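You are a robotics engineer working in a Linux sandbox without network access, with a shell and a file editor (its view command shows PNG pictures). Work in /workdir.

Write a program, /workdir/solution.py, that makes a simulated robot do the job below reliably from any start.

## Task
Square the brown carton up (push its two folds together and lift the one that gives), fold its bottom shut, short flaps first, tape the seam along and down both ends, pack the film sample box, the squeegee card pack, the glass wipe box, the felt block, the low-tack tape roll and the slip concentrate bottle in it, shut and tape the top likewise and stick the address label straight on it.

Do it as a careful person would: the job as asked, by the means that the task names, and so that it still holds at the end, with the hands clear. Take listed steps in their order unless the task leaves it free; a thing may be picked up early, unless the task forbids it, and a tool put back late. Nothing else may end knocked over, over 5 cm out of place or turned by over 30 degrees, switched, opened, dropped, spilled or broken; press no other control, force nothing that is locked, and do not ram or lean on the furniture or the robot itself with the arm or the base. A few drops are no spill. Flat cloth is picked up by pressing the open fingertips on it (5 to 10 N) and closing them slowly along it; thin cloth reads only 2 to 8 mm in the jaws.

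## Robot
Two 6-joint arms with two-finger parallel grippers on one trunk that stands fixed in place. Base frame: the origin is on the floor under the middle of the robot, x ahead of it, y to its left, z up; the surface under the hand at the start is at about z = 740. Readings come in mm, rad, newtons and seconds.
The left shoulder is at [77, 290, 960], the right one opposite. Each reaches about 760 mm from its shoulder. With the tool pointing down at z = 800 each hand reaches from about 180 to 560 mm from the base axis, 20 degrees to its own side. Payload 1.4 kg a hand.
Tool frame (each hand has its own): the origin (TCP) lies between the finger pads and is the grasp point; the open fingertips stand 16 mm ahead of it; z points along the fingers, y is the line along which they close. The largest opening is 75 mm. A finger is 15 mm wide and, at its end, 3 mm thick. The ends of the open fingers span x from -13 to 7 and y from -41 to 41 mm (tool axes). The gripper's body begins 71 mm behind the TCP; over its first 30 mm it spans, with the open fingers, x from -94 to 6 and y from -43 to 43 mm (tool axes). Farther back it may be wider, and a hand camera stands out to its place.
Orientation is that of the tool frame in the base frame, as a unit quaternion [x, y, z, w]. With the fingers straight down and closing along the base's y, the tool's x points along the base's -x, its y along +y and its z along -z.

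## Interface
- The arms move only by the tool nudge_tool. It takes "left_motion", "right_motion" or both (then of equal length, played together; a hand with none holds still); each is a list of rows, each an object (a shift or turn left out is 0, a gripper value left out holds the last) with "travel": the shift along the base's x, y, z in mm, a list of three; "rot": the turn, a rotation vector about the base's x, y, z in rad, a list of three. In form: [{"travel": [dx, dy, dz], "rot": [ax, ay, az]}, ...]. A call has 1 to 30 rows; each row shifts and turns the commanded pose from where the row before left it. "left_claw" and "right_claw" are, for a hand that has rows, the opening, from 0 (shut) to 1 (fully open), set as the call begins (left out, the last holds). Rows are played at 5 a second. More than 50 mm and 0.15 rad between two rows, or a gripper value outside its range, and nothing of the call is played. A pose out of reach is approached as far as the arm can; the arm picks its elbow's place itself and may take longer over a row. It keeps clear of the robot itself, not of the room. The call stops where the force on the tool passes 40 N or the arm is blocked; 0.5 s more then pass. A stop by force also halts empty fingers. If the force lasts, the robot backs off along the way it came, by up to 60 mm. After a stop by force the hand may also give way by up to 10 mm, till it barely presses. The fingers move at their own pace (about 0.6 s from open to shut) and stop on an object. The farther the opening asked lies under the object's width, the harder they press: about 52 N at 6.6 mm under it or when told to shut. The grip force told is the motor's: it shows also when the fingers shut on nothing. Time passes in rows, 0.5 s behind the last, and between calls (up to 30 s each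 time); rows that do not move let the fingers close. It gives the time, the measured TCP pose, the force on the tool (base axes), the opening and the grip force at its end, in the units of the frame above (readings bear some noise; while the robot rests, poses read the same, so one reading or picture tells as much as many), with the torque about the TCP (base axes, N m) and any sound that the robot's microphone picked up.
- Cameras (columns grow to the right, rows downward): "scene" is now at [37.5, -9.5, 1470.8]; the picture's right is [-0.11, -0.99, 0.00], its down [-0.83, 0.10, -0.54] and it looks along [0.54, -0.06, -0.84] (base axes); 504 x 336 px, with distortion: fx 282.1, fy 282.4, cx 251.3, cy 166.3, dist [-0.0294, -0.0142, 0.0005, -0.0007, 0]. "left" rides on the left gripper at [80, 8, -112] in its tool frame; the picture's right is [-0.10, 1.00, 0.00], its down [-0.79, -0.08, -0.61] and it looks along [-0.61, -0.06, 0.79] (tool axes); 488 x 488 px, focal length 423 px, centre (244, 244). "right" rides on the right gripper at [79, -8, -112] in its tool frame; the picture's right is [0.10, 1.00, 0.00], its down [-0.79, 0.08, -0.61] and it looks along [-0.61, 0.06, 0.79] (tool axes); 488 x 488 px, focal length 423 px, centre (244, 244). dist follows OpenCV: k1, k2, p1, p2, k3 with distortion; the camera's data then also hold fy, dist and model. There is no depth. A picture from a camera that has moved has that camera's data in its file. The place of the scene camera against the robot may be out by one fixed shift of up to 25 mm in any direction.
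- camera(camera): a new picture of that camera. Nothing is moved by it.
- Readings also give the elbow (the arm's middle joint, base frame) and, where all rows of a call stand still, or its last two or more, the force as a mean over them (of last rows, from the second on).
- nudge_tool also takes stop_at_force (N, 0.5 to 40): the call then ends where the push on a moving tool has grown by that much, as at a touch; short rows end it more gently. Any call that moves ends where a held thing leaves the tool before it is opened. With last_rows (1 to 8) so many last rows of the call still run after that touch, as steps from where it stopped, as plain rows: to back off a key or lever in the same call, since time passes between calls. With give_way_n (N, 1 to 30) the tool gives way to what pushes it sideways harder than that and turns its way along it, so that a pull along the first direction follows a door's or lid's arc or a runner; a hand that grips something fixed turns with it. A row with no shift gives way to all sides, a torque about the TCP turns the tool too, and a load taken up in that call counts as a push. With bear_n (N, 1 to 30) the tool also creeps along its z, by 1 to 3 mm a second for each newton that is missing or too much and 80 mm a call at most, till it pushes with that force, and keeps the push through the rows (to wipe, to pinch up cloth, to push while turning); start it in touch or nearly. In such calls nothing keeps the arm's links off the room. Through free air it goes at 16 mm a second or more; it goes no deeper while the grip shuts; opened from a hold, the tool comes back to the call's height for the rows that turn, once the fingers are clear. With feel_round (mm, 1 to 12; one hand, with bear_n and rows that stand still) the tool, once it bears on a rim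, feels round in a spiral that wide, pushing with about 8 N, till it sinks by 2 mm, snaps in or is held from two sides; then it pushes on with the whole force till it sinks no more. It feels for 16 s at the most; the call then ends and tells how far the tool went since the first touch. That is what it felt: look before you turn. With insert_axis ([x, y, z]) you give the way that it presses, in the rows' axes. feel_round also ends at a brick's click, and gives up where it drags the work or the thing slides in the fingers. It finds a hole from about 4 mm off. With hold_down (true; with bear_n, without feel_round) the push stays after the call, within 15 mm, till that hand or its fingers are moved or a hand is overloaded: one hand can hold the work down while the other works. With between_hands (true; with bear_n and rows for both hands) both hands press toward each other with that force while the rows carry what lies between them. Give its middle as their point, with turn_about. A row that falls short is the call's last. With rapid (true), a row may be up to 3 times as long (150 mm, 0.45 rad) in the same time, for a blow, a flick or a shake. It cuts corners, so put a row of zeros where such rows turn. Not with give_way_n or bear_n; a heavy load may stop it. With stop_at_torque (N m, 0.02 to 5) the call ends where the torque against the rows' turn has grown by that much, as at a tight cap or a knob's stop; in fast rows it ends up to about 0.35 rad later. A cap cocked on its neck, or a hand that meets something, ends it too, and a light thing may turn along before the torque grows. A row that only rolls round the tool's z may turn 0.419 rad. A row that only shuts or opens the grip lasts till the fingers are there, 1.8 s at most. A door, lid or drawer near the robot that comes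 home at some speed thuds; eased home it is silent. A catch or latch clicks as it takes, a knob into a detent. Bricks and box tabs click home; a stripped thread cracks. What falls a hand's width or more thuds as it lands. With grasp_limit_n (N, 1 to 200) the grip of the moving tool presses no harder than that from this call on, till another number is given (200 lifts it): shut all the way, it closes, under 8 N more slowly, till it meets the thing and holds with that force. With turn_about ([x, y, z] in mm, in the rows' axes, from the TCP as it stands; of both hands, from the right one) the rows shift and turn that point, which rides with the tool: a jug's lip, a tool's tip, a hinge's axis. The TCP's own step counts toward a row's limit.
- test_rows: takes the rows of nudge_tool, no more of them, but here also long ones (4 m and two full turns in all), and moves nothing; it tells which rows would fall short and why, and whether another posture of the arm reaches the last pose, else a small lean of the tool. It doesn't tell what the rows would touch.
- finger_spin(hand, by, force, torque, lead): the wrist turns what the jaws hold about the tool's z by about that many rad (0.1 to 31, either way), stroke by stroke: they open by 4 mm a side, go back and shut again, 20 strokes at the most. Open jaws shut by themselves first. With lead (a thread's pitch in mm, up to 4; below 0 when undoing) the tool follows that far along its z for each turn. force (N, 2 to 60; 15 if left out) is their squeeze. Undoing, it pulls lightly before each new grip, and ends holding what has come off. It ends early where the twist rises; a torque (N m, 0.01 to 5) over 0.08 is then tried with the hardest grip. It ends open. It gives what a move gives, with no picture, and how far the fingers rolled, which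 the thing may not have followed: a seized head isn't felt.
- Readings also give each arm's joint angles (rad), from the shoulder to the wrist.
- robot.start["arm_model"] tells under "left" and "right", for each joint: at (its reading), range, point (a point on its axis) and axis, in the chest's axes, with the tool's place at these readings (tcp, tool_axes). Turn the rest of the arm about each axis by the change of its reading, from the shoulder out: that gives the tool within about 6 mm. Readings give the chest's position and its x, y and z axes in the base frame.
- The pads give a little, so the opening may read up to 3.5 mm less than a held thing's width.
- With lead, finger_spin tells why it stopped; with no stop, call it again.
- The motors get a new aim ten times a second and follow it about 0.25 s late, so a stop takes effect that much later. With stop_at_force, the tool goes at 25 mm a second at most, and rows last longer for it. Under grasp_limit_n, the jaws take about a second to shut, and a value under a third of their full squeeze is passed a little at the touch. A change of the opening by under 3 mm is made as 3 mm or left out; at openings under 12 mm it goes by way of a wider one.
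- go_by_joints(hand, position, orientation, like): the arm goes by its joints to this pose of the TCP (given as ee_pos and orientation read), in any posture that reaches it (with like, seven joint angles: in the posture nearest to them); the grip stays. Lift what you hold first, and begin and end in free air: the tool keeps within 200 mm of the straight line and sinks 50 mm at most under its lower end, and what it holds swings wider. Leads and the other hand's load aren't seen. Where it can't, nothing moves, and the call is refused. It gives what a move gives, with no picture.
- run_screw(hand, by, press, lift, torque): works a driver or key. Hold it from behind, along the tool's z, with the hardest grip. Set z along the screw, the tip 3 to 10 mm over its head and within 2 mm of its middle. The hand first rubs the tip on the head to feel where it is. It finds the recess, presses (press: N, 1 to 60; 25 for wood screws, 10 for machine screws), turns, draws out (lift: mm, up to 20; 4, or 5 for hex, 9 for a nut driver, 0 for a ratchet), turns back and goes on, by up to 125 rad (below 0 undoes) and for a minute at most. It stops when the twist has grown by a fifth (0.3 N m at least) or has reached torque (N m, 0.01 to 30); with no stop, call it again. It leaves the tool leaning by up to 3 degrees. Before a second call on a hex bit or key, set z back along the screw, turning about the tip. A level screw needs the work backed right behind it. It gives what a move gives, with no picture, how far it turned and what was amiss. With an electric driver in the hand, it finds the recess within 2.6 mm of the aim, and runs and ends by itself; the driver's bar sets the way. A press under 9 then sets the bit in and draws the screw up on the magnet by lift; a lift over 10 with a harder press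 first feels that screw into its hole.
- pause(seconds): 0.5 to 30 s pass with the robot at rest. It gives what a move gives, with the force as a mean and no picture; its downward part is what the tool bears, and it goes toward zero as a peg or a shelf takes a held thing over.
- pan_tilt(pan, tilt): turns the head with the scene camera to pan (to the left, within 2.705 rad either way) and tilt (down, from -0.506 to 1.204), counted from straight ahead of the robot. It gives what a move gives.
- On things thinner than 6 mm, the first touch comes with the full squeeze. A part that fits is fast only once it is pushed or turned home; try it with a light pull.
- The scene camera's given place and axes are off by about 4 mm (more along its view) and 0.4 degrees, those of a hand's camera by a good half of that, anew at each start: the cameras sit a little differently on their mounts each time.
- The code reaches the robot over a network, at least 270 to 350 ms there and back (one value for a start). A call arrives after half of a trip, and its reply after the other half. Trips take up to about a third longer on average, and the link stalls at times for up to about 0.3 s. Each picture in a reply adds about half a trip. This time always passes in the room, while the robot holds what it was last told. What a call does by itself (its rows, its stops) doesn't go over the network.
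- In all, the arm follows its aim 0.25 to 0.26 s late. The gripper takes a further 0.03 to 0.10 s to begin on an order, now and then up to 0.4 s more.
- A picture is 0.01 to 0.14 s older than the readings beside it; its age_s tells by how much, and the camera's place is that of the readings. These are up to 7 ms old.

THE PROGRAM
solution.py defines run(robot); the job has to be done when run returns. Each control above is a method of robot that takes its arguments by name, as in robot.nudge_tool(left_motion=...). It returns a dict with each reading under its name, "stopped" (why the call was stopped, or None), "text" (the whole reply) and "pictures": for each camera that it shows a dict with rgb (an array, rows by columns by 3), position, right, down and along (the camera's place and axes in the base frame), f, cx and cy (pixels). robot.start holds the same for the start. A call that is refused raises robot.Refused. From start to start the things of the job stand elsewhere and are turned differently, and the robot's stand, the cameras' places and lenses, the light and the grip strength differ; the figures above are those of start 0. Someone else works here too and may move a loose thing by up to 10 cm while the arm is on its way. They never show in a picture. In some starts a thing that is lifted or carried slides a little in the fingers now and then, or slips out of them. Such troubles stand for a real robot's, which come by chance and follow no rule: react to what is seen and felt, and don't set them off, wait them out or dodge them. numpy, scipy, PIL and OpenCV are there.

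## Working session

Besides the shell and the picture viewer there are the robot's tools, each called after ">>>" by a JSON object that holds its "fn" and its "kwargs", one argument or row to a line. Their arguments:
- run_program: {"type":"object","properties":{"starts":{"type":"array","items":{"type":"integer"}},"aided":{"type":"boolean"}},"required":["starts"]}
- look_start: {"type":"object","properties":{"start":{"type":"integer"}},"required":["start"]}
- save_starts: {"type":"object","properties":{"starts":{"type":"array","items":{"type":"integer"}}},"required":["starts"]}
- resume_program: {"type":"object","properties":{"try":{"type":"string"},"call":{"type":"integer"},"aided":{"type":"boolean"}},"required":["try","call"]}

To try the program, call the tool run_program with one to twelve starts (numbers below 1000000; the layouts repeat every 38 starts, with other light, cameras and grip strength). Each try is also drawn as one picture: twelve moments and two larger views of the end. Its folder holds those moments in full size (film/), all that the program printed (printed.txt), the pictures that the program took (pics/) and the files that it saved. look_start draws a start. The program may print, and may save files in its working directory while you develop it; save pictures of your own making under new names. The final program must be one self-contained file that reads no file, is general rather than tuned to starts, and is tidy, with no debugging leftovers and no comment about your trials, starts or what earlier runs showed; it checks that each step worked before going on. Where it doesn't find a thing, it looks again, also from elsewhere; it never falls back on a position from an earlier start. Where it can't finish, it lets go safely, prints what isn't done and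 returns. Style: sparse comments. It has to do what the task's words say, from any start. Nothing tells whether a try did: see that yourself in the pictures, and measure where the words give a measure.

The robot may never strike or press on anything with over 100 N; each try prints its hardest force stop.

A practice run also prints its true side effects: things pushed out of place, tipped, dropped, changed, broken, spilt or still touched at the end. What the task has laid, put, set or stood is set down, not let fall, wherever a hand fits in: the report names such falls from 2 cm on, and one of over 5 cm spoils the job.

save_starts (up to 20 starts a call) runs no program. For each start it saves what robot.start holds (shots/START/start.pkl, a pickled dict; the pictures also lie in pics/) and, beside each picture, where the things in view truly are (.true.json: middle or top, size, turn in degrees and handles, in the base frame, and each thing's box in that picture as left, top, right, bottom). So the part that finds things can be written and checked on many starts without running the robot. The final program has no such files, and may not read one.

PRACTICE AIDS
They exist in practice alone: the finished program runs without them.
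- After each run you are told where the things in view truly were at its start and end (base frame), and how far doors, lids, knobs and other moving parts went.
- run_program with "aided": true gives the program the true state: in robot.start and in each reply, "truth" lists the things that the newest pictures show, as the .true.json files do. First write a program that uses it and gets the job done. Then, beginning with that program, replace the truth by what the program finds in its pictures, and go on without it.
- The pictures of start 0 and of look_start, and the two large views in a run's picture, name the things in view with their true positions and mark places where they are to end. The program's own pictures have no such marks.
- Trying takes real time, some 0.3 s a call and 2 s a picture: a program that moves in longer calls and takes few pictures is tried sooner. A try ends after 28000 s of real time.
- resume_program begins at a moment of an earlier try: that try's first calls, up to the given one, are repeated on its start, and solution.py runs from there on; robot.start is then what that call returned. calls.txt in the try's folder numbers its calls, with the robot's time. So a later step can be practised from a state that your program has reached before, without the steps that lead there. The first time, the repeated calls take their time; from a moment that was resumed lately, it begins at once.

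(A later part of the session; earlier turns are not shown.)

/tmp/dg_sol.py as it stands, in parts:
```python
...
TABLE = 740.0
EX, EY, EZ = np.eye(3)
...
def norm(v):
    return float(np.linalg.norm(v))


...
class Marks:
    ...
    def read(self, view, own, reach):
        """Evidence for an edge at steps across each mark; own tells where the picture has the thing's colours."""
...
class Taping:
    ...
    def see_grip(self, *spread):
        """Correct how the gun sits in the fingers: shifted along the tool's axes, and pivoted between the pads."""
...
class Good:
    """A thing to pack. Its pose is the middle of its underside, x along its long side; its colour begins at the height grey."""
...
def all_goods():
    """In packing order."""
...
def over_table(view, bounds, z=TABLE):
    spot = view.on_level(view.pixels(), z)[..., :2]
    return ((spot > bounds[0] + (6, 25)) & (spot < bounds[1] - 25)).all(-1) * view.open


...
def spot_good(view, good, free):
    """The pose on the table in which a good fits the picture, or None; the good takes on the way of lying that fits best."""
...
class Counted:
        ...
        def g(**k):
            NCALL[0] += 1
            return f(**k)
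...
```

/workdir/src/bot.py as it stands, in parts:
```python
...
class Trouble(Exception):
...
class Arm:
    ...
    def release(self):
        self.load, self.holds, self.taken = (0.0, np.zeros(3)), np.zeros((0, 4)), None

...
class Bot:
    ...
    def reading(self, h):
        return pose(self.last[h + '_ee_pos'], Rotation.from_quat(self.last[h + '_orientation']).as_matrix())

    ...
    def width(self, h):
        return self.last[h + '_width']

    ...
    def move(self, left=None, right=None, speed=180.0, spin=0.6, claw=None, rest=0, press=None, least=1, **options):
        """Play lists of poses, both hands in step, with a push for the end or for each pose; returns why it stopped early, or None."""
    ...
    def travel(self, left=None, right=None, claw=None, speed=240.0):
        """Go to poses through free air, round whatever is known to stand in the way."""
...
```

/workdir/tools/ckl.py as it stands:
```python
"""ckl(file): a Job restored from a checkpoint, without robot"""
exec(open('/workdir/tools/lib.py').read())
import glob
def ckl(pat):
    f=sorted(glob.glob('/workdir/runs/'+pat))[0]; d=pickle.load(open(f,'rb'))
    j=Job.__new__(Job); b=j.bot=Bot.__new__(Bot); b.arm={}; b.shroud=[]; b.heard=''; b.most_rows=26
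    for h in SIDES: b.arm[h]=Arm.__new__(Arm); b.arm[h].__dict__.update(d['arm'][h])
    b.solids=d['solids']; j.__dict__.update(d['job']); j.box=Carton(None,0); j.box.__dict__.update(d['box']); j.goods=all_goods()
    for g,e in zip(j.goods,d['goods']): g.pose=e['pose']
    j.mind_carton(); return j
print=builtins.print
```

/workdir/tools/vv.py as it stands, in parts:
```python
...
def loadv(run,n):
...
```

View /workdir/v/a.png

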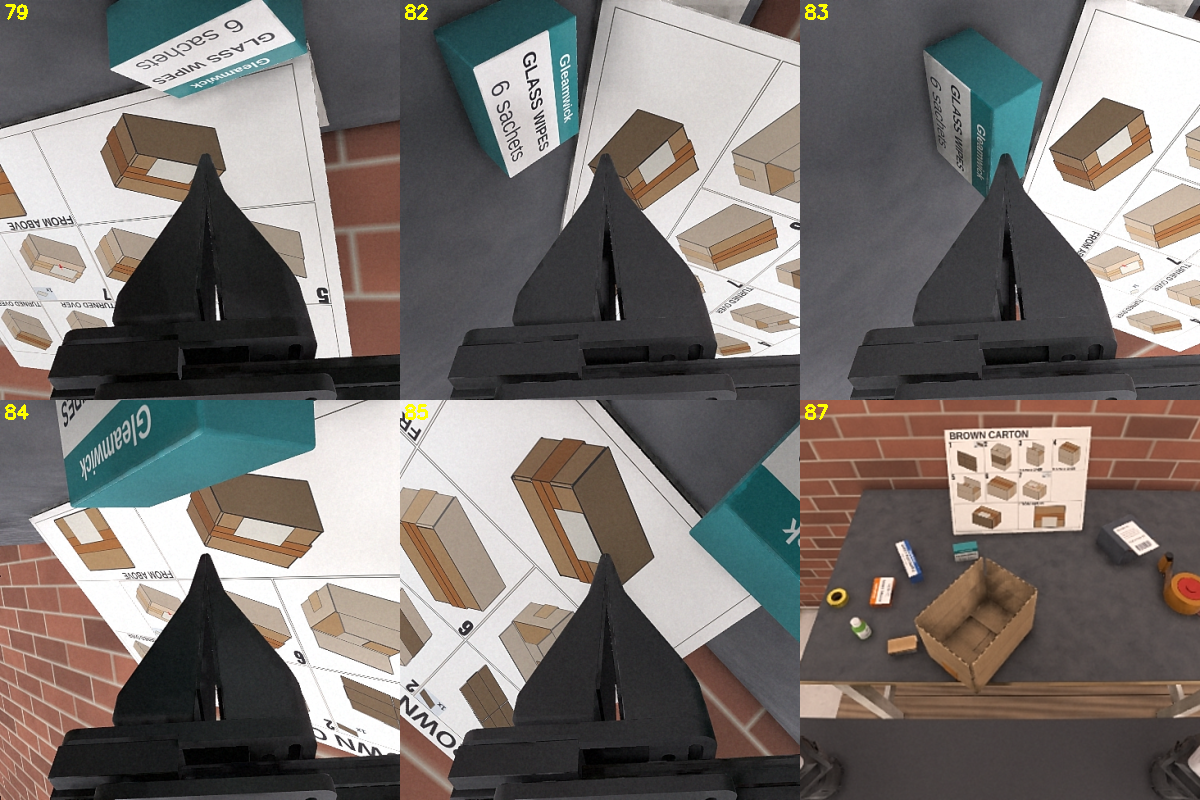

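```bash
cd /workdir; cat src/find.py | sed -n 1,182p
```

```text
# ---------------------------------------------------------------- finding things

def brown(view):
    return view.coloured(33, 7, 0.27)


def table_bounds(view):
    """Least and greatest x and y of the plain top in front of the robot."""
    x, y = np.arange(150, 1100, 4.0), np.arange(-800, 801, 4.0)
    pixels = view.project(np.stack(np.meshgrid(x, y, [TABLE], indexing='ij'), -1)[:, :, 0])
    strange = (sample(view.saturation, pixels) > 0.18) | (abs(np.log(sample(view.light, pixels))) > 0.55)
    seen = sample(view.open, pixels) * view.inside(pixels) + 1e-6
    rows = np.average(strange[:, abs(y) < 480], 1, seen[:, abs(y) < 480]) > 0.8
    near, far = x[rows & (x < 400)].max(initial=185), x[rows & (x > 600)].min(initial=1100)
    columns = np.average(strange[(x > near) & (x < far)], 0, seen[(x > near) & (x < far)]) > 0.88
    return np.array([(near, y[columns & (y < -350)].max(initial=-700)), (far, y[columns & (y > 350)].min(initial=700))])


def over_table(view, bounds, z=TABLE):
    spot = view.on_level(view.pixels(), z)[..., :2]
    return ((spot > bounds[0] + (6, 25)) & (spot < bounds[1] - 25)).all(-1) * view.open


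def blobs(mask, least):
    """Pixels of the patches in a mask, the largest first."""
    count, labels, stats, _ = cv2.connectedComponentsWithStats((mask > 0.5).astype(np.uint8))
    order = sorted(range(1, count), key=lambda k: -stats[k, 4])
    return [np.argwhere(labels == k)[:, ::-1] for k in order[:6] if stats[k, 4] >= least]


def oblong(points):
    """Middle, heading of the long side and size of the least rectangle round points on a level."""
    middle, (a, b), angle = cv2.minAreaRect(points[:, :2].astype(np.float32))
    return vec(*middle, rad(angle + 90 * (b > a))), vec(max(a, b), min(a, b))


def slot_contrast(view, B):
    slots = np.concatenate([np.linspace(*line.corners(), 20) for line in flat_carton(B)[-3:-1]])
    light = sample(view.light, view.project(slots[:, None] + np.arange(-14, 15, 2)[:, None] * B[:3, 0]))
    return float(np.median(1 - light.min(1) / np.median(light, 1)))


def spot_flat(view):
    """Place and heading of the flat carton, or None."""
    own = brown(view)
    solid = cv2.morphologyEx(cv2.morphologyEx(own * view.worktop, cv2.MORPH_CLOSE, np.ones((4, 4))), cv2.MORPH_OPEN, np.ones((15, 15)))

    def shape(x):
        return flat_carton(lying(*x).pose)
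    fits = []
    for blob in blobs(solid, 3000)[:2]:
        guess = oblong(view.on_level(blob, TABLE + 10))[0]
        for x in search(view, own, shape, [guess + (0, 0, rad(a)) for a in (0, -6, 6, -14, 14, 90)], 40)[:3]:
            x = max((x, x + (0, 0, math.pi)), key=lambda x: slot_contrast(view, lying(*x).pose))
            fits.append(fit(view, own, shape, x, (15, 15, 0.1), (6, 3, 1.5)))
    x, share, _ = max(fits, key=lambda f: support(view, own, shape(f[0])), default=(None, 0, None))
    return x if share > 0.6 and cover(view, own, shape(x)) > 0.85 else None


def spot_poster(view, bounds):
    """Solids round the white sheet that leans at the back of the table."""
    beside = view.on_level(view.pixels(), TABLE)[..., 1]
    white = cv2.morphologyEx(view.white(), cv2.MORPH_CLOSE, np.ones((3, 3))) * (beside > bounds[0, 1]) * (beside < bounds[1, 1])
    for blob in blobs(cv2.morphologyEx(white, cv2.MORPH_OPEN, np.ones((2, 2))), 2500):
        spots = view.on_level(blob, TABLE)
        foot = spots[spots[:, 0] < np.percentile(spots[:, 0], 3) + 40]
        if foot[:, 0].min() > 450:
            def shape(x):
                return [cuboid(*block(level(*x[:3]) @ pose(R=rot(EY, x[3])), (0, -x[4] / 2, 0), (4, x[4] / 2, x[5])))]
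            low, high = np.percentile(foot, (1, 99), axis=0)
            guess = (low[0], (low[1] + high[1]) / 2, 0, 0.2, high[1] - low[1], 320)
            x = fit(view, paper(view), shape, guess, (15, 15, 0.05, 0.15, 25, 60), (10, 6, 3, 1.5))[0]
            print('   poster', x.round(2).tolist()) #DEV
            return [block(level(*x[:3]) @ pose(R=rot(EY, x[3])), (-4, -x[4] / 2 - 4, -20), (120, x[4] / 2 + 4, x[5] + 10))]
    return []


def read_flaps(view, own, box, keys):
    """The angles of these flaps at which the borders between the carton's boards best follow the picture's edges."""
    left, top, wide, high = cv2.boundingRect(view.paint(corners_of(box.moved(box.pose, flaps={key: -0.3 for key in keys}).prisms()), 4).astype(np.uint8))
    window = np.s_[top:top + high, left:left + wide]
    rays, clear, own = view.rays(view.pixels()[window]).reshape(-1, 3), view.open[window], own[window]
    colour = view.balanced[window] / np.median(view.light[window][own >= 0.4 * own.max()])
    down, across = (np.linalg.norm(ndimage.gaussian_filter(colour, (0.8, 0.8, 0), order), axis=-1) for order in ((1, 0, 0), (0, 1, 0)))
    slope = np.hypot(down, across) + 1e-6
    sharp = ramp(slope - ndimage.median_filter(slope, 9), 0, 0.05)
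    down, across = ((g / slope * sharp - 0.2) * clear for g in (down, across))
    plain = 0.25 * (own * ramp(colour.max(-1), 0.5, 0.75) - 0.9 - 0.7 * sharp) * clear

    def depth(solid):
        return cast(view.pose[:3, 3], rays, [cuboid(*solid)])[0].reshape(high, wide)
    angles = {key: np.radians(range(-10, 101 if key[0] in SHORT else 91, 5)) for key in keys}
    layers = {key: [depth(box.moved(box.pose, flaps={key: a}).flap(*key)) for a in angles[key]] for key in keys}
    fixed = [np.full((high, wide), 1e5)] + [depth(solid) for solid in box.solids(but=keys)]
    ground, board = np.min(fixed, 0), np.argmin(fixed, 0) + len(keys) + 1

    def score(picks):
        nearest = np.argmin([ground] + [layers[key][k] for key, k in picks.items()], 0)
        ids = np.where(nearest > 0, nearest, board).astype(np.uint8)
        edges = ((ids[1:] != ids[:-1]) * (down[1:] + down[:-1])).sum() + ((ids[:, 1:] != ids[:, :-1]) * (across[:, 1:] + across[:, :-1])).sum()
        faces = plain[(nearest > 0) & (cv2.morphologyEx(ids, cv2.MORPH_GRADIENT, np.ones((3, 3))) == 0)].sum()
        return edges / 2 + faces - 15 * sum(min(abs(angles[key][k] - box.flaps[key]), 0.6) for key, k in picks.items())
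    picks = {key: int(np.argmin(abs(angles[key] - box.flaps[key]))) for key in keys}
    for key in keys * 2:
        picks[key] = max(range(len(angles[key])), key=lambda k: score({**picks, key: k}))
    view.curves = {key: np.array([score({**picks, key: k}) for k in range(len(angles[key]))]) for key in keys} #DEV
    return {key: angles[key][k] for key, k in picks.items()}


def gun_shape(G):
    return [drum(G @ pose(ROLL), 53.5, -24, 24), cuboid(*block(G, (-153, -30, -15), (-30, -8, 15)))]


def gun_colours(view):
    return np.maximum(view.coloured(2, 9, 0.42), view.coloured(24, 12, 0.55))


def spot_gun(view, free):
    own = gun_colours(view)
    for blob in blobs(own * free, 300)[:3]:
        middle = view.on_level(blob, GUN_LEVEL).mean(0)

        def shape(x):
            return gun_shape(level(*x, GUN_LEVEL))
        best = search(view, own, shape, [(*middle[:2], a) for a in np.radians(range(-180, 180, 10))], 50)[0]
        x, share, _ = fit(view, own, shape, best, (15, 15, 0.15))
        handle = view.project(apply(level(*x, GUN_LEVEL), [(along, -19, 10) for along in range(-125, -50, 10)]))
        if cover(view, own, shape(x)) > 0.7 and (sample(own * view.open, handle) * view.inside(handle)).mean() > 0.6:
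            return level(*x, GUN_LEVEL)
    return None


def label_shape(L):
    return [cuboid(L, vec(*LABEL / 2, 0.1))]


def paper(view):
    return cv2.morphologyEx(view.white(), cv2.MORPH_CLOSE, np.ones((5, 5)))


def spot_label(view, free, z):
    """The label's frame with x away from the robot, or None."""
    own = paper(view) * free
    for blob in blobs(own, 250):
        guess, size = oblong(view.on_level(blob, z))
        if abs(size - LABEL).max() < 22:
            guess[2] = wrap(guess[2], math.pi)
            return level(*fit(view, own, lambda x: label_shape(level(*x, z)), guess, (10, 10, 0.1), (2, 1.2))[0], z)
    return None


def zoom(view, point):
    """Pixels to the millimetre at a point."""
    return view.focal[0] / norm(view.pose[:3, 3] - point)


def good_colours(view, good, point):
    hue = view.coloured(*good.hue)
    own = np.maximum(hue, view.white() if good.printed else ndimage.binary_fill_holes(hue > 0.5))
    return cv2.morphologyEx(own.astype(np.float32), cv2.MORPH_CLOSE, np.ones((int(3 + 4 * zoom(view, point)),) * 2))


def spot_good(view, good, free):
    """The pose on the table in which a good fits the picture, or None; the good takes on the way of lying that fits best."""
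    def shape(x):
        return good.shape(level(*x))
    found = []
    for blob, rest in itertools.product(blobs(view.coloured(*good.hue) * free, 12)[:3], good.rests):
        good.rest(*rest)
        middle, toppled = view.on_level(blob, TABLE + good.size[2] / 2).mean(0), rest is not good.rests[0]
        own, blur = good_colours(view, good, middle), max(1.2, 1.5 * zoom(view, middle))
        turns = np.radians([0] if good.is_round else range(0, 360 if toppled else 180, 12))
        for start in search(view, own, shape, [(*middle[:2], a) for a in turns], 30)[:2]:
            x, share, _ = fit(view, own, shape, start, (10, 10, 1e-3 if good.is_round else 0.2), (1.8 * blur, blur))
            found.append((share + cover(view, own, shape(x)) - 0.15 * toppled, level(*x), rest))
    score, P, rest = max(found, key=rating, default=(0, None, good.rests[0]))
    good.rest(*rest)
    view.score = score #DEV
    view.all = [round(f[0], 2) for f in found] #DEV
    return P if score > 1.35 else None
```

```bash
cd /workdir; for f in runs/07[0-9]_start*/log.txt runs/08[01]_start*/log.txt; do if grep -q "choose reach the [a-su-z]" $f; then echo "== $f"; grep -A6 "choose reach the [a-su-z]" $f | grep -E "choose reach|dragged|confirm" | sed -E 's/box [0-9-]+,.*\|/|/' | cut -c1-110 | head -14; fi; done 2>/dev/null | head -150
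```

```text
== runs/070_start38/log.txt
   choose reach the felt block [-0.1, 'left', 48, 180]
   confirm v33 0.77 0.92 [635. -21. 752.]
   choose reach the felt block [-0.1, 'left', 48, 120]
   confirm v34 0.55 0.79 [670. -40. 752.]
   choose reach the felt block [-0.2, 'left', 60, 120]
   confirm v35 0.68 0.75 [647. -34. 752.]
   choose reach the felt block [-0.1, 'left', 48, -120]
   confirm v36 0.58 0.83 [660. -47. 752.]
   choose reach the felt block [-0.2, 'left', 60, -120]
   confirm v37 0.46 0.79 [661. -48. 752.]
   choose reach the felt block [-3.0, 'right', 35, 120]
   confirm v40 0.83 0.96 [653. -29. 752.]
   dragged 244s | l e0,0,-1 F0,0,-1 r e0,-13,-2 F0,-2,5 
   dragged 247s | l e0,0,-1 F0,0,-1 r e6,-4,-2 F1,-1,4 
== runs/070_start42/log.txt
   choose reach the squeegee card pack [0.0, 'left', 35, 120]
   confirm v31 0.82 0.98 [638.  41. 749.]
   dragged 174s | l e6,-1,0 F2,-1,3 r e-2,0,4 F-1,0,3 
   dragged 176s | l e5,2,0 F1,0,4 r e-2,0,4 F-1,0,3 
   dragged 178s | l e4,2,0 F1,0,5 r e-2,0,4 F-1,0,3 
   dragged 180s | l e3,-2,0 F1,-1,4 r e-2,-1,4 F-1,0,3 
   confirm v32 0.93 0.98 [455. 101. 749.]
== runs/070_start45/log.txt
   choose reach the film sample box [0.0, 'left', 35, 180]
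   confirm v32 0.81 0.97 [538. -66. 758.]
   dragged 198s | l e-3,-8,0 F0,-1,4 r e0,-2,2 F0,0,2 
   dragged 201s | l e1,-6,0 F1,-1,3 r e0,-2,3 F0,0,2 
   dragged 202s | l e0,-5,0 F1,-1,3 r e0,-2,3 F0,0,2 
   confirm v33 0.87 0.97 [499.  63. 758.]
== runs/071_start38/log.txt
   choose reach the felt block [-0.1, 'left', 48, 180]
   confirm v33 0.88 0.97 [650. -35. 760.]
   dragged 214s | l e-14,-8,-20 F2,-3,0 r e-1,-1,4 F-1,0,3 
   confirm v34 0.88 0.97 [647. -33. 760.]
   choose reach the felt block [-0.1, 'left', 48, 120]
   confirm v35 0.83 0.96 [648. -34. 760.]
   dragged 228s | l e-12,0,-21 F1,-2,2 r e-1,-1,4 F-1,0,3 
   confirm v36 0.25 1.00 [822. -17. 760.]
   choose reach the felt block [-0.1, 'left', 48, -120]
   confirm v39 0.82 0.97 [650. -33. 760.]
   dragged 255s | l e-15,-9,-21 F1,-3,1 r e-1,-1,5 F-1,0,4 
   confirm v40 0.63 1.00 [555. -26. 760.]
   choose reach the felt block [0.0, 'left', 35, 180]
   confirm v41 0.47 1.00 [536. -38. 760.]
== runs/071_start42/log.txt
   choose reach the squeegee card pack [0.0, 'left', 35, 120]
   confirm v31 0.82 0.98 [639.  41. 749.]
   dragged 164s | l e4,0,0 F1,-1,4 r e-2,-1,4 F-1,0,3 
   dragged 166s | l e4,1,1 F1,0,4 r e-2,-1,4 F-1,0,3 
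   dragged 169s | l e4,1,1 F1,0,5 r e-2,-1,4 F-1,0,3 
   dragged 170s | l e2,-2,1 F0,-1,4 r e-2,-1,4 F-1,0,3 
   confirm v32 0.96 0.98 [452. 101. 749.]
== runs/071_start45/log.txt
   choose reach the film sample box [0.0, 'left', 35, 180]
   confirm v32 0.88 0.98 [539. -66. 758.]
   dragged 198s | l e-3,-8,0 F0,-1,4 r e-1,-2,2 F0,0,2 
   dragged 200s | l e0,-6,0 F0,-1,4 r e-1,-2,2 F0,0,2 
   dragged 202s | l e0,-6,0 F1,-1,3 r e-1,-2,2 F0,0,2 
   confirm v33 0.87 0.97 [498.  62. 758.]
== runs/071_start46/log.txt
   choose reach the film sample box [0.0, 'left', 35, 180]
   confirm v34 0.97 0.99 [559.  36. 758.]
   dragged 206s | l e-1,-10,0 F1,-2,3 r e-1,2,-2 F0,0,-2 
   dragged 208s | l e0,-10,0 F1,-2,3 r e0,2,-2 F0,0,-2 
   dragged 209s | l e-5,-9,0 F-1,-1,5 r e-1,2,-2 F0,0,-2 
   confirm v35 0.85 0.99 [572. 161. 758.]
== runs/075_start53/log.txt
   choose reach the glass wipe box [0.0, 'left', 35, 180]
   confirm v31 0.83 0.97 [622. 130. 754.]
   dragged 164s | l e3,-6,0 F0,-1,4 r e0,1,-2 F0,0,-1 
   confirm v32 0.87 0.97 [607. 185. 754.]
== runs/077_start57/log.txt
   choose reach the film sample box [0.0, 'left', 35, 180]
   confirm v84 0.80 0.97 [587. 456. 758.]
   dragged 917s | l e4,5,1 F0,0,4 r e-6,3,1 F-1,0,1 
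   confirm v85 0.81 0.98 [550. 419. 758.]
   confirm v86 0.97 0.98 [551. 417. 758.]
== runs/077_start59/log.txt
   choose reach the film sample box [0.0, 'left', 35, 180]
   confirm v34 0.65 0.94 [603. 143. 758.]
   dragged 268s | l e1,-10,-1 F1,-2,3 r e0,-3,2 F-1,0,2 
   dragged 269s | l e2,-11,-2 F2,-2,2 r e0,-3,2 F-1,0,3 
   confirm v35 0.61 0.94 [604. 228. 758.]
   choose reach the film sample box [0.0, 'left', 35, 180]
   confirm v92 0.66 0.95 [604. 228. 758.]
   dragged 1114s | l e6,4,-1 F1,0,3 r e0,0,0 F0,0,0 
   confirm v93 0.67 0.95 [573. 209. 758.]
   confirm v94 0.98 0.98 [582. 205. 758.]
== runs/079_start60/log.txt
   choose reach the glass wipe box [-0.2, 'left', 60, 120]
   confirm v31 0.83 0.96 [ 665. -109.  754.]
   dragged 175s | l e-2,-14,14 F1,-3,6 r e-1,0,0 F0,0,0 
   dragged 177s | l e-3,-11,2 F-1,-1,5 r e-1,0,0 F0,0,0 
   dragged 180s | l e4,0,3 F1,0,5 r e-1,0,0 F0,0,0 
   dragged 182s | l e4,3,2 F0,1,6 r e-1,0,0 F0,0,0 
   choose reach the squeegee card pack [0.0, 'left', 35, 180]
   confirm v75 0.90 0.98 [537. 147. 749.]
   dragged 868s | l e4,-2,1 F1,-1,3 r e-2,1,-3 F0,-1,-3 
   confirm v76 0.88 0.97 [501. 168. 749.]
   confirm v77 0.96 0.99 [501. 168. 749.]
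   choose reach the felt block [0.0, 'left', 35, 120]
   confirm v87 0.79 0.96 [666. 152. 760.]
   dragged 965s | l e4,0,0 F2,0,4 r e-2,1,-3 F0,-1,-3 
== runs/079_start62/log.txt
   choose reach the squeegee card pack [0.0, 'left', 35, 180]
   confirm v31 0.84 0.98 [580.  98. 749.]
   dragged 180s | l e1,-10,1 F0,-1,4 r e1,-1,0 F0,0,0 
   dragged 182s | l e0,-10,1 F0,-1,4 r e1,-1,0 F0,0,0 
   dragged 184s | l e5,-8,0 F1,-1,3 r e1,-1,0 F0,0,0 
   confirm v32 0.87 0.96 [602. 245. 749.]
   choose reach the squeegee card pack [0.0, 'left', 35, 180]
   confirm v71 0.76 0.98 [601. 245. 749.]
   dragged 788s | l e6,3,1 F3,1,2 r e-1,-1,-2 F0,0,-2 
   confirm v72 0.87 0.96 [568. 224. 749.]
   confirm v73 0.96 0.98 [567. 224. 749.]
== runs/079_start63/log.txt
   choose reach the film sample box [-16.2, 'right', 60, 120]
   confirm v31 0.66 0.97 [716. -62. 758.]
   dragged 164s | l e-1,1,-3 F1,0,-1 r e4,-14,0 F1,-1,4 
   dragged 166s | l e-1,1,-3 F0,0,-1 r e3,-14,-2 F1,-1,4 
   confirm v32 0.68 0.97 [723.  21. 758.]
   choose reach the film sample box [-0.2, 'left', 60, 180]
   confirm v81 0.47 0.98 [717.  20. 758.]
   choose reach the film sample box [-0.2, 'left', 60, 180]
   confirm v84 0.54 0.99 [720.  31. 758.]
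   choose reach the film sample box [-6.5, 'left', 60, -120]
   confirm v88 0.75 0.97 [724.  28. 758.]
   dragged 924s | l e0,-5,1 F1,-1,4 r e-2,0,0 F0,0,-1 
   confirm v89 0.89 0.97 [665.  76. 758.]
   choose reach the film sample box [-0.1, 'left', 48, 180]
== runs/079_start64/log.txt
   choose reach the glass wipe box [0.0, 'left', 35, 180]
   confirm v33 0.97 0.99 [592. 184. 754.]
   dragged 216s | l e4,-8,2 F1,-2,3 r e-1,-1,1 F0,0,1 
   confirm v34 0.95 0.99 [575. 219. 754.]
   confirm v35 0.97 0.98 [577. 220. 754.]
== runs/079_start65/log.txt
   choose reach the film sample box [-11.2, 'right', 60, 120]
   confirm v32 0.90 0.99 [ 668. -166.  758.]
   dragged 191s | l e0,1,0 F0,0,0 r e1,-12,0 F-2,-2,5 
   dragged 193s | l e0,1,0 F0,0,-1 r e4,-17,0 F1,-2,4 
   dragged 196s | l e0,1,0 F0,0,0 r e5,-16,1 F-2,-3,5 
   dragged 198s | l e0,1,0 F0,0,0 r e10,-18,1 F1,-2,5 
   dragged 200s | l e0,1,0 F0,0,0 r e7,-17,0 F-1,-2,6 
== runs/079_start67/log.txt
   choose reach the glass wipe box [-3.1, 'right', 48, 180]
   confirm v68 0.58 0.98 [637.  -7. 754.]
   choose reach the glass wipe box [-7.3, 'left', 48, 180]
   confirm v69 0.74 0.96 [626. -10. 754.]
```

```bash
cd /workdir; export OMP_NUM_THREADS=1; tools/e <<'E'
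sub('bot', '''class Trouble(Exception):
    pass
''', '''class Trouble(Exception):
    pass


class Slip(Exception):
    """A thing has left the fingers, so the step at hand cannot go on."""
''')
sub('bot', "raise Trouble('a thing slipped out of the %s hand' % lost[0])", "raise Slip('a thing slipped out of the %s hand' % lost[0])")
E
grep -n "Trouble" src/*.py | grep -v "raise Trouble"; cat src/main.py; grep -n "Trouble\|troubled" -A3 src/dev.py | head -40
cat > /tmp/h1.py <<'E'
import sys; sys.path.insert(0,'/workdir/tools')
from ckl import *
import glob
for f in sorted(glob.glob('/workdir/runs/081_start*/ck_*side.pkl')):
    j=ckl(f.split('runs/')[1])
    b=j.bot; a=b.arm['left']
    print(f.split('runs/')[1][:30], a.press.round(), round(float(np.linalg.norm((a.sent-b.reading('left'))[:3,3]))), np.round(b.last['left_contact_force']))
E
python3 /tmp/h1.py 2>&1 | grep -v "^ "
```

```text
src/bot.py:5:class Trouble(Exception):
src/dev.py:223:        if not isinstance(why, Trouble): import traceback; print(traceback.format_exc()[-900:])
src/fold.py:60:        except Trouble:
src/job.py:150:        with contextlib.suppress(Trouble):
src/job.py:154:            with contextlib.suppress(Trouble):
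src/job.py:158:                with contextlib.suppress(Trouble):
src/job.py:160:                with contextlib.suppress(Trouble):
src/label.py:81:        except Trouble:
src/plan.py:118:            except Trouble as why:
src/sight.py:146:                with contextlib.suppress(Trouble):
src/sight.py:313:            with contextlib.suppress(Trouble):


def run(robot):
    left = Job(robot).work()
    print('Not done: ' + '; '.join(left) if left else 'The carton is packed, taped and labelled.')
221:    def troubled(s, name, why, attempt):
222-        if s.fake: raise why
223:        if not isinstance(why, Trouble): import traceback; print(traceback.format_exc()[-900:])
224-        builtins.print('TROUBLE %.0fs' % s.bot.last['time_s'], name, str(why)[:90]); s.ck('trouble')
225-        if attempt >= MAXTRY[0]: raise RuntimeError('too many')
226-MAXTRY = [3]
Traceback (most recent call last):
AttributeError: 'Bot' object has no attribute 'last'
```

```bash
cd /workdir; export OMP_NUM_THREADS=1; tools/e <<'E'
sub('bot', 'class Slip(Exception):', 'class Slip(Trouble):')
sub('fold', '''            self.bot.travel(**how)
        except Trouble:
''', '''            self.bot.travel(**how)
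        except Slip:
            raise
        except Trouble:
''')
sub('tape', '''        b.move(left=hold, speed=50)
        b.move(press={'left': -(17 if roll == 180 else 11) * EZ}, least=4)
''', '''        b.move(left=hold, speed=50)
        for force in (17, 14, 11, 8)[0 if roll == 180 else 2:]:
            if not b.move(left=hold, press={'left': -force * EZ}, least=4):
                break
''')
sub('tape', '''        self.see_grip(1.5, 0.5, 0.5, 0.1)
''', '''        if not self.has_gun():
            b.arm['right'].release()
            raise Slip('the tape gun is not in the fingers')
        self.see_grip(1.5, 0.5, 0.5, 0.1)
''')
sub('tape', '''    def grip_gun(self, grip):
''', '''    def has_gun(self):
        return abs(self.bot.width('right') - 21.5) < 3

    def grip_gun(self, grip):
''')
sub('tape', "if abs(b.width('right') - 21.5) > 3 or norm", "if not self.has_gun() or norm")
sub('pack', "Good('glass wipe box', (180, 16, 0.25), True, ((70, 48, 28), (70, 23, 0), (35, -8, 8))),", "Good('glass wipe box', (180, 16, 0.25), True, ((70, 48, 28), (70, 23, 0), (35, -8, 8)), ((70, 28, 48), (70, 34, 0), (35, -8, 24))),")
E
cat tools/ckl.py tools/vv.py | head -60
cat > /tmp/h1.py <<'E'
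import sys; sys.path.insert(0,'/workdir/tools')
from ckl import *
import glob
for f in sorted(glob.glob('/workdir/runs/081_start*/ck_*side.pkl')):
    j=ckl(f.split('runs/')[1])
    b=j.bot; a=b.arm['left']
    print(f.split('runs/')[1][:30], a.press.round(), round(float(np.linalg.norm((a.sent-a.aim)[:3,3]))))
E
python3 /tmp/h1.py 2>&1 | grep -v "^ "
```

```text
"""ckl(file): a Job restored from a checkpoint, without robot"""
exec(open('/workdir/tools/lib.py').read())
import glob
def ckl(pat):
    f=sorted(glob.glob('/workdir/runs/'+pat))[0]; d=pickle.load(open(f,'rb'))
    j=Job.__new__(Job); b=j.bot=Bot.__new__(Bot); b.arm={}; b.shroud=[]; b.heard=''; b.most_rows=26
    for h in SIDES: b.arm[h]=Arm.__new__(Arm); b.arm[h].__dict__.update(d['arm'][h])
    b.solids=d['solids']; j.__dict__.update(d['job']); j.box=Carton(None,0); j.box.__dict__.update(d['box']); j.goods=all_goods()
    for g,e in zip(j.goods,d['goods']): g.pose=e['pose']
    j.mind_carton(); return j
print=builtins.print
"""vv.py RUN n n n [-t] [-m] : crops of saved views round the carton -> v/a.png (t: true box overlay, m: mask)"""
import sys,glob,os
exec(open('/workdir/tools/lib.py').read())
def loadv(run,n):
    d=pickle.load(open(glob.glob('/workdir/runs/%03d_*'%int(run))[0]+'/v%03d.pkl'%int(n),'rb')) if str(run).isdigit() else pickle.load(open('%s/v%03d.pkl'%(run,int(n)),'rb'))
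    P=d['pose']; v=View(dict(rgb=d['rgb'],right=P[:3,0],along=P[:3,2],position=P[:3,3],f=d['focal'][0],fy=d['focal'][1],cx=d['centre'][0],cy=d['centre'][1],dist=d['dist']))
    v.open=np.unpackbits(d['open'])[:v.open.size].reshape(v.open.shape).astype(np.float32); v.d=d
    v.box=None
    if d['box']: v.box=Carton(None,0); v.box.__dict__.update(d['box'])
    B,th=box_true({'truth':list(d['truth'].values())}); v.true=None
    if B is not None:
        v.true=Carton(d['gauge']@B,th); v.known=[]
        if v.box: v.true.flaps.update(v.box.flaps)
        for k in v.true.flaps:
            x=d['truth'].get('brown carton %s %s flap'%k)
            if x: v.true.flaps[k]=rad(x['now']); v.known.append(k)
    return v
def edges(parts):
    out=[]
    for p in parts:
        c=p.corners()
        out+=[(c[a],c[b]) for a,b,_,_ in p.edges()] if isinstance(p,Prism) else [tuple(c)]
    return out
def crop(v,centre,s,half=70,parts=(),mask=False,gamma=0.8):
    im=cv2.resize((255*(v.rgb/255)**gamma).astype(np.uint8),None,fx=s,fy=s,interpolation=cv2.INTER_CUBIC)
    if mask:
        m=cv2.resize(v.open,None,fx=s,fy=s,interpolation=cv2.INTER_NEAREST)<0.5; im[m]=(im[m]*0.6+(0,0,80)).astype(np.uint8)
    for p,col in parts: draw(v,edges(p),s,col,im)
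    if centre is None: return im
    c=(v.project(centre)*s).astype(int); h=int(half*s); im=np.pad(im,((2*h,2*h),(2*h,2*h),(0,0)))
    return im[c[1]+h:c[1]+3*h,c[0]+h:c[0]+3*h]
if __name__=='__main__':
    a=[x for x in sys.argv[1:] if x[0]!='-']; ims=[]
    for n in a[1:]:
        v=loadv(a[0],n); box=v.true or v.box; sc=v.d['name']=='scene'
        im=np.ascontiguousarray(crop(v,box.pose[:3,3]+30*EZ if sc and '-f' not in sys.argv else None,(3.5 if '-f' not in sys.argv else 1) if sc else 1,70,[(box.prisms(),(0,255,0))]*('-t' in sys.argv),'-m' in sys.argv)); cv2.putText(im,n,(3,14),0,0.5,(255,255,0)); ims.append(im)
    if os.path.exists('/workdir/v/a.png'): os.remove('/workdir/v/a.png')
    tile(ims,min(3,len(ims)),'/workdir/v/a.png')
081_start103/ck_1421.0_0.490_2 [  0.   0. -17.] 121
081_start103/ck_606.8_0.492_28 [  0.   0. -17.] 113
081_start106/ck_1291.9_0.492_3 [  0.   0. -17.] 120
081_start106/ck_600.4_0.478_31 [  0.   0. -11.] 81
081_start117/ck_1596.8_0.442_3 [  0.   0. -11.] 86
081_start117/ck_620.9_0.384_35 [  0.   0. -11.] 79
081_start130/ck_1809.4_0.483_3 [  0.   0. -17.] 120
081_start130/ck_821.1_0.410_35 [  0.   0. -11.] 79
081_start70/ck_1342.0_0.503_28 [  0.   0. -17.] 117
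081_start70/ck_550.0_0.414_313 [  0.   0. -11.] 74
081_start72/ck_732.4_0.457_312 [  0.   0. -11.] 81
081_start73/ck_609.5_0.534_298 [  0.   0. -17.] 107
081_start74/ck_1441.7_0.482_29 [  0.   0. -11.] 71
081_start74/ck_536.6_0.457_306 [  0.   0. -11.] 63
081_start75/ck_1347.9_0.529_28 [  0.   0. -17.] 123
081_start75/ck_651.4_0.536_294 [  0.   0. -17.] 115
081_start76/ck_1562.0_0.485_26 [  0.   0. -17.] 105
081_start76/ck_614.2_0.518_270 [  0.   0. -17.] 116
081_start83/ck_1493.5_0.518_28 [  0.   0. -17.] 120
081_start83/ck_714.5_0.463_292 [  0.   0. -17.] 85
081_start97/ck_1406.0_0.492_25 [0. 0. 0.] 9
081_start97/ck_1550.2_0.503_27 [0. 0. 0.] 9
081_start97/ck_1718.7_0.478_28 [  0.   0. -17.] 119
081_start97/ck_692.2_0.503_279 [  0.   0. -17.] 112
```

```bash
cd /workdir; export OMP_NUM_THREADS=1; cat > /tmp/w1.py <<'E'
import sys; sys.path.insert(0,'/workdir/tools')
from vv import *
import re
print=builtins.print
for run in sorted(glob.glob('/workdir/runs/08[01]_start*')+glob.glob('/workdir/runs/079_start*')):
    L=open(run+'/log.txt').read()
    ns=re.findall(r'stock v(\d+) glass',L)
    if 'start72' not in run: ns=ns[:1]
    for n in ns:
        v=loadv(run,n); g=all_goods()[0]
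        bounds=np.array([(200,-700),(900,700)])
        P=spot_good(v,g,over_table(v,bounds,TABLE+14))
        t=v.d['truth'].get('glass wipe box',{})
        print(run[-12:],n,v.d['name'],v.all,g.size,None if P is None else P[:2,3].round(),t.get('centre'))
E
python3 /tmp/w1.py
```

```text
079_start109 29 scene [1.74, 1.72, 1.46, 1.46] [70. 48. 28.] [349. 262.] [348.0, 262.0, 754.0]
/079_start60 29 scene [1.71, 1.65, 1.47, 1.47, 1.69, 1.66, 1.51, 1.51] [70. 48. 28.] [ 662. -108.] [663.0, -108.0, 754.0]
/079_start62 29 scene [1.8, 1.79, 1.61, 1.61, 1.8, 1.79, 1.61, 1.61] [70. 48. 28.] [503. 226.] [498.0, 228.0, 754.0]
/079_start63 29 scene [1.8, 1.8, 1.65, 1.65] [70. 48. 28.] [464. 292.] [462.0, 290.0, 754.0]
/079_start64 29 scene [1.74, 1.72, 1.48, 1.48] [70. 48. 28.] [591. 185.] [583.0, 186.0, 754.0]
/079_start65 29 scene [1.74, 1.73, 1.44, 1.44] [70. 48. 28.] [368. 356.] [365.0, 360.0, 754.0]
/079_start66 29 scene [1.67, 1.68, 1.3, 1.3] [70. 48. 28.] [519.   4.] [523.0, 7.0, 754.0]
/079_start67 29 scene [1.69, 1.72, 1.4, 1.4] [70. 48. 28.] [626. -15.] [623.0, -14.0, 754.0]
/079_start68 29 scene [1.72, 1.69, 1.4, 1.4] [70. 48. 28.] [494. 113.] [494.0, 111.0, 754.0]
/079_start69 29 scene [1.73, 1.7, 1.32, 1.32] [70. 48. 28.] [411. 288.] [409.0, 289.0, 754.0]
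/079_start79 29 scene [1.82, 1.82, 1.62, 1.62, 1.83, 1.83, 1.61, 1.61] [70. 48. 28.] [428. 179.] [424.0, 176.0, 754.0]
/079_start92 29 scene [1.77, 1.76, 1.6, 1.6, 1.77, 1.75, 1.6, 1.6] [70. 48. 28.] [575. 153.] [584.0, 155.0, 754.0]
081_start103 29 scene [1.75, 1.77, 1.47, 1.47] [70. 48. 28.] [366. 355.] [365.0, 360.0, 754.0]
081_start106 29 scene [1.72, 1.69, 1.38, 1.38] [70. 48. 28.] [497. 113.] [494.0, 111.0, 754.0]
081_start117 29 scene [1.79, 1.78, 1.6, 1.6, 1.79, 1.78, 1.6, 1.6] [70. 48. 28.] [428. 178.] [424.0, 176.0, 754.0]
081_start130 29 scene [1.75, 1.75, 1.63, 1.63, 1.75, 1.75, 1.62, 1.62] [70. 48. 28.] [579. 153.] [584.0, 155.0, 754.0]
/081_start70 29 scene [1.78, 1.78, 1.36, 1.36] [70. 48. 28.] [633. 400.] [626.0, 404.0, 754.0]
/081_start72 29 scene [1.47, 1.47, 1.44, 1.44, 1.33, 1.48, 1.43, 1.43] [70. 48. 28.] [714. 104.] [701.0, 104.0, 754.0]
/081_start72 57 scene [1.49, 1.3, 1.44, 1.44, 1.49, 1.52, 1.41, 1.41] [70. 48. 28.] [710. 105.] [701.0, 104.0, 754.0]
/081_start72 66 scene [1.5, 1.48, 1.38, 1.38, 1.33, 1.43, 1.41, 1.41] [70. 48. 28.] [708. 104.] [701.0, 104.0, 754.0]
/081_start72 81 scene [1.49, 1.3, 1.43, 1.43, 1.29, 1.51, 1.36, 1.36] [70. 48. 28.] [707. 103.] [701.0, 104.0, 754.0]
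/081_start72 87 scene [1.53, 1.57, 1.39, 1.39] [70. 48. 28.] [680.  98.] [664.0, 96.0, 764.0]
/081_start72 90 scene [1.53, 1.53, 1.38, 1.38] [70. 48. 28.] [679.  98.] [664.0, 96.0, 764.0]
/081_start72 93 scene [1.54, 1.53, 1.4, 1.4] [70. 48. 28.] [679.  98.] [664.0, 96.0, 764.0]
/081_start72 94 left [1.28, 1.22, 1.4, 1.4] [70. 28. 48.] [666.  96.] [664.0, 96.0, 764.0]
/081_start72 95 left [1.15, 1.06, 1.55, 1.55] [70. 28. 48.] [668.  97.] [664.0, 96.0, 764.0]
/081_start72 96 right [1.17, 1.1, 1.71, 1.71] [70. 28. 48.] [666.  93.] [664.0, 96.0, 764.0]
/081_start72 97 left [] [70. 48. 28.] None [664.0, 96.0, 764.0]
/081_start72 98 left [] [70. 48. 28.] None [664.0, 96.0, 764.0]
/081_start72 99 right [] [70. 48. 28.] None [664.0, 96.0, 764.0]
/081_start72 100 left [] [70. 48. 28.] None [664.0, 96.0, 764.0]
/081_start72 101 right [] [70. 48. 28.] None [664.0, 96.0, 764.0]
/081_start72 102 left [] [70. 48. 28.] None [664.0, 96.0, 764.0]
/081_start72 103 right [] [70. 48. 28.] None [664.0, 96.0, 764.0]
/081_start72 104 left [] [70. 48. 28.] None [664.0, 96.0, 764.0]
/081_start72 105 right [] [70. 48. 28.] None [664.0, 96.0, 764.0]
/081_start72 106 right [] [70. 48. 28.] None [664.0, 96.0, 764.0]
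/081_start72 108 scene [1.55, 1.58, 1.4, 1.4] [70. 48. 28.] [679.  98.] [664.0, 96.0, 764.0]
/081_start72 112 scene [1.55, 1.58, 1.41, 1.41] [70. 48. 28.] [679.  98.] [664.0, 96.0, 764.0]
/081_start72 116 scene [0.71, 0.82, 0.58, 0.58] [70. 48. 28.] None [564.0, 105.0, 764.0]
/081_start72 119 scene [0.76, 0.83, 0.59, 0.59] [70. 48. 28.] None [564.0, 105.0, 764.0]
/081_start72 122 scene [0.83, 0.83, 0.59, 0.59] [70. 48. 28.] None [564.0, 105.0, 764.0]
/081_start72 123 left [1.33, 1.02, 1.74, 1.74] [70. 28. 48.] [568. 106.] [564.0, 105.0, 764.0]
/081_start72 124 left [1.19, 1.01, 1.45, 1.45] [70. 28. 48.] [568. 105.] [564.0, 105.0, 764.0]
/081_start72 125 left [1.07, 1.04, 1.49, 1.49] [70. 28. 48.] [568. 105.] [564.0, 105.0, 764.0]
/081_start72 126 left [] [70. 48. 28.] None [564.0, 105.0, 764.0]
/081_start72 127 right [1.75, 1.68, 1.6, 1.6] [70. 48. 28.] [561. 110.] [564.0, 105.0, 764.0]
/081_start72 131 scene [0.7, 0.6, 0.4, 0.4] [70. 48. 28.] None [558.0, 104.0, 764.0]
/081_start72 132 left [0.98, 0.97, 1.73, 1.73] [70. 28. 48.] [562. 104.] [558.0, 104.0, 764.0]
/081_start72 133 left [0.99, 1.18, 1.61, 1.61] [70. 28. 48.] [562. 103.] [558.0, 104.0, 764.0]
/081_start72 134 left [1.6, 1.56, 1.56, 1.56] [70. 48. 28.] [577. 102.] [558.0, 104.0, 764.0]
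/081_start72 137 scene [1.56, 1.6, 1.42, 1.42] [70. 48. 28.] [650.  78.] [637.0, 76.0, 764.0]
/081_start72 140 scene [1.57, 1.6, 1.39, 1.39] [70. 48. 28.] [650.  78.] [637.0, 76.0, 764.0]
/081_start72 144 scene [0.67, 0.49, 0.37, 0.37] [70. 48. 28.] None [574.0, 86.0, 764.0]
/081_start72 145 left [1.35, 1.36, 1.68, 1.68] [70. 28. 48.] [578.  85.] [574.0, 86.0, 764.0]
/081_start72 147 scene [0.67, 0.49, 0.41, 0.41] [70. 48. 28.] None [574.0, 86.0, 764.0]
/081_start72 150 scene [0.46, 0.52, 0.46, 0.46] [70. 48. 28.] None [574.0, 86.0, 764.0]
/081_start72 151 left [1.22, 1.17, 1.58, 1.58] [70. 28. 48.] [577.  85.] [574.0, 86.0, 764.0]
/081_start72 152 left [0.99, 1.16, 1.53, 1.53] [70. 28. 48.] [577.  85.] [574.0, 86.0, 764.0]
/081_start72 153 right [] [70. 48. 28.] None [574.0, 86.0, 764.0]
/081_start72 154 left [1.05, 1.13, 1.31, 1.31] [70. 28. 48.] None [574.0, 86.0, 764.0]
/081_start72 155 left [1.15, 1.16, 1.67, 1.67] [70. 28. 48.] [578.  86.] [574.0, 86.0, 764.0]
/081_start72 156 right [] [70. 48. 28.] None [574.0, 86.0, 764.0]
/081_start72 157 left [] [70. 48. 28.] None [574.0, 86.0, 764.0]
/081_start72 158 right [] [70. 48. 28.] None [574.0, 86.0, 764.0]
/081_start72 159 left [] [70. 48. 28.] None [574.0, 86.0, 764.0]
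/081_start72 160 right [] [70. 48. 28.] None [574.0, 86.0, 764.0]
/081_start72 161 left [] [70. 48. 28.] None [574.0, 86.0, 764.0]
/081_start72 162 right [] [70. 48. 28.] None [574.0, 86.0, 764.0]
/081_start72 163 right [] [70. 48. 28.] None [574.0, 86.0, 764.0]
/081_start72 165 scene [0.67, 0.49, 0.38, 0.38] [70. 48. 28.] None [574.0, 86.0, 764.0]
/081_start72 168 scene [0.67, 0.49, 0.42, 0.42] [70. 48. 28.] None [574.0, 86.0, 764.0]
/081_start72 169 left [1.05, 1.19, 1.67, 1.67] [70. 28. 48.] [577.  85.] [574.0, 86.0, 764.0]
/081_start72 170 left [1.2, 1.07, 1.5, 1.5] [70. 28. 48.] [578.  86.] [574.0, 86.0, 764.0]
/081_start72 171 right [1.7, 1.71, 1.64, 1.64] [70. 48. 28.] [571.  95.] [574.0, 86.0, 764.0]
/081_start72 174 scene [0.66, 0.49, 0.4, 0.4] [70. 48. 28.] None [574.0, 86.0, 764.0]
/081_start72 175 left [1.04, 1.05, 1.48, 1.48] [70. 28. 48.] [578.  86.] [574.0, 86.0, 764.0]
/081_start72 176 left [1.03, 1.03, 1.74, 1.74] [70. 28. 48.] [578.  87.] [574.0, 86.0, 764.0]
/081_start72 177 left [] [70. 48. 28.] None [574.0, 86.0, 764.0]
/081_start72 178 right [] [70. 48. 28.] None [574.0, 86.0, 764.0]
/081_start72 179 left [1.09, 1.12, 1.63, 1.63] [70. 28. 48.] [582.  86.] [574.0, 86.0, 764.0]
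/081_start72 180 right [0.9, 1.21, 1.08, 1.08] [70. 48. 28.] None [574.0, 86.0, 764.0]
/081_start72 181 left [] [70. 48. 28.] None [574.0, 86.0, 764.0]
/081_start72 182 right [] [70. 48. 28.] None [574.0, 86.0, 764.0]
/081_start72 183 left [] [70. 48. 28.] None [574.0, 86.0, 764.0]
/081_start72 184 right [] [70. 48. 28.] None [574.0, 86.0, 764.0]
/081_start72 185 left [] [70. 48. 28.] None [574.0, 86.0, 764.0]
/081_start72 186 right [] [70. 48. 28.] None [574.0, 86.0, 764.0]
/081_start72 187 right [] [70. 48. 28.] None [574.0, 86.0, 764.0]
/081_start73 29 scene [1.82, 1.82, 1.41, 1.41] [70. 48. 28.] [414. 381.] [428.0, 387.0, 754.0]
/081_start74 29 scene [1.71, 1.69, 1.51, 1.51] [70. 48. 28.] [646.  51.] [652.0, 49.0, 754.0]
/081_start75 29 scene [1.75, 1.73, 1.39, 1.39] [70. 48. 28.] [322. 260.] [327.0, 260.0, 754.0]
/081_start76 29 scene [1.77, 1.76, 1.3, 1.3] [70. 48. 28.] [370. 214.] [366.0, 216.0, 754.0]
/081_start83 29 scene [1.76, 1.75, 1.6, 1.6] [70. 48. 28.] [479. 249.] [488.0, 256.0, 754.0]
/081_start97 29 scene [1.75, 1.76, 1.5, 1.5] [70. 48. 28.] [269.  33.] [261.0, 34.0, 754.0]
```

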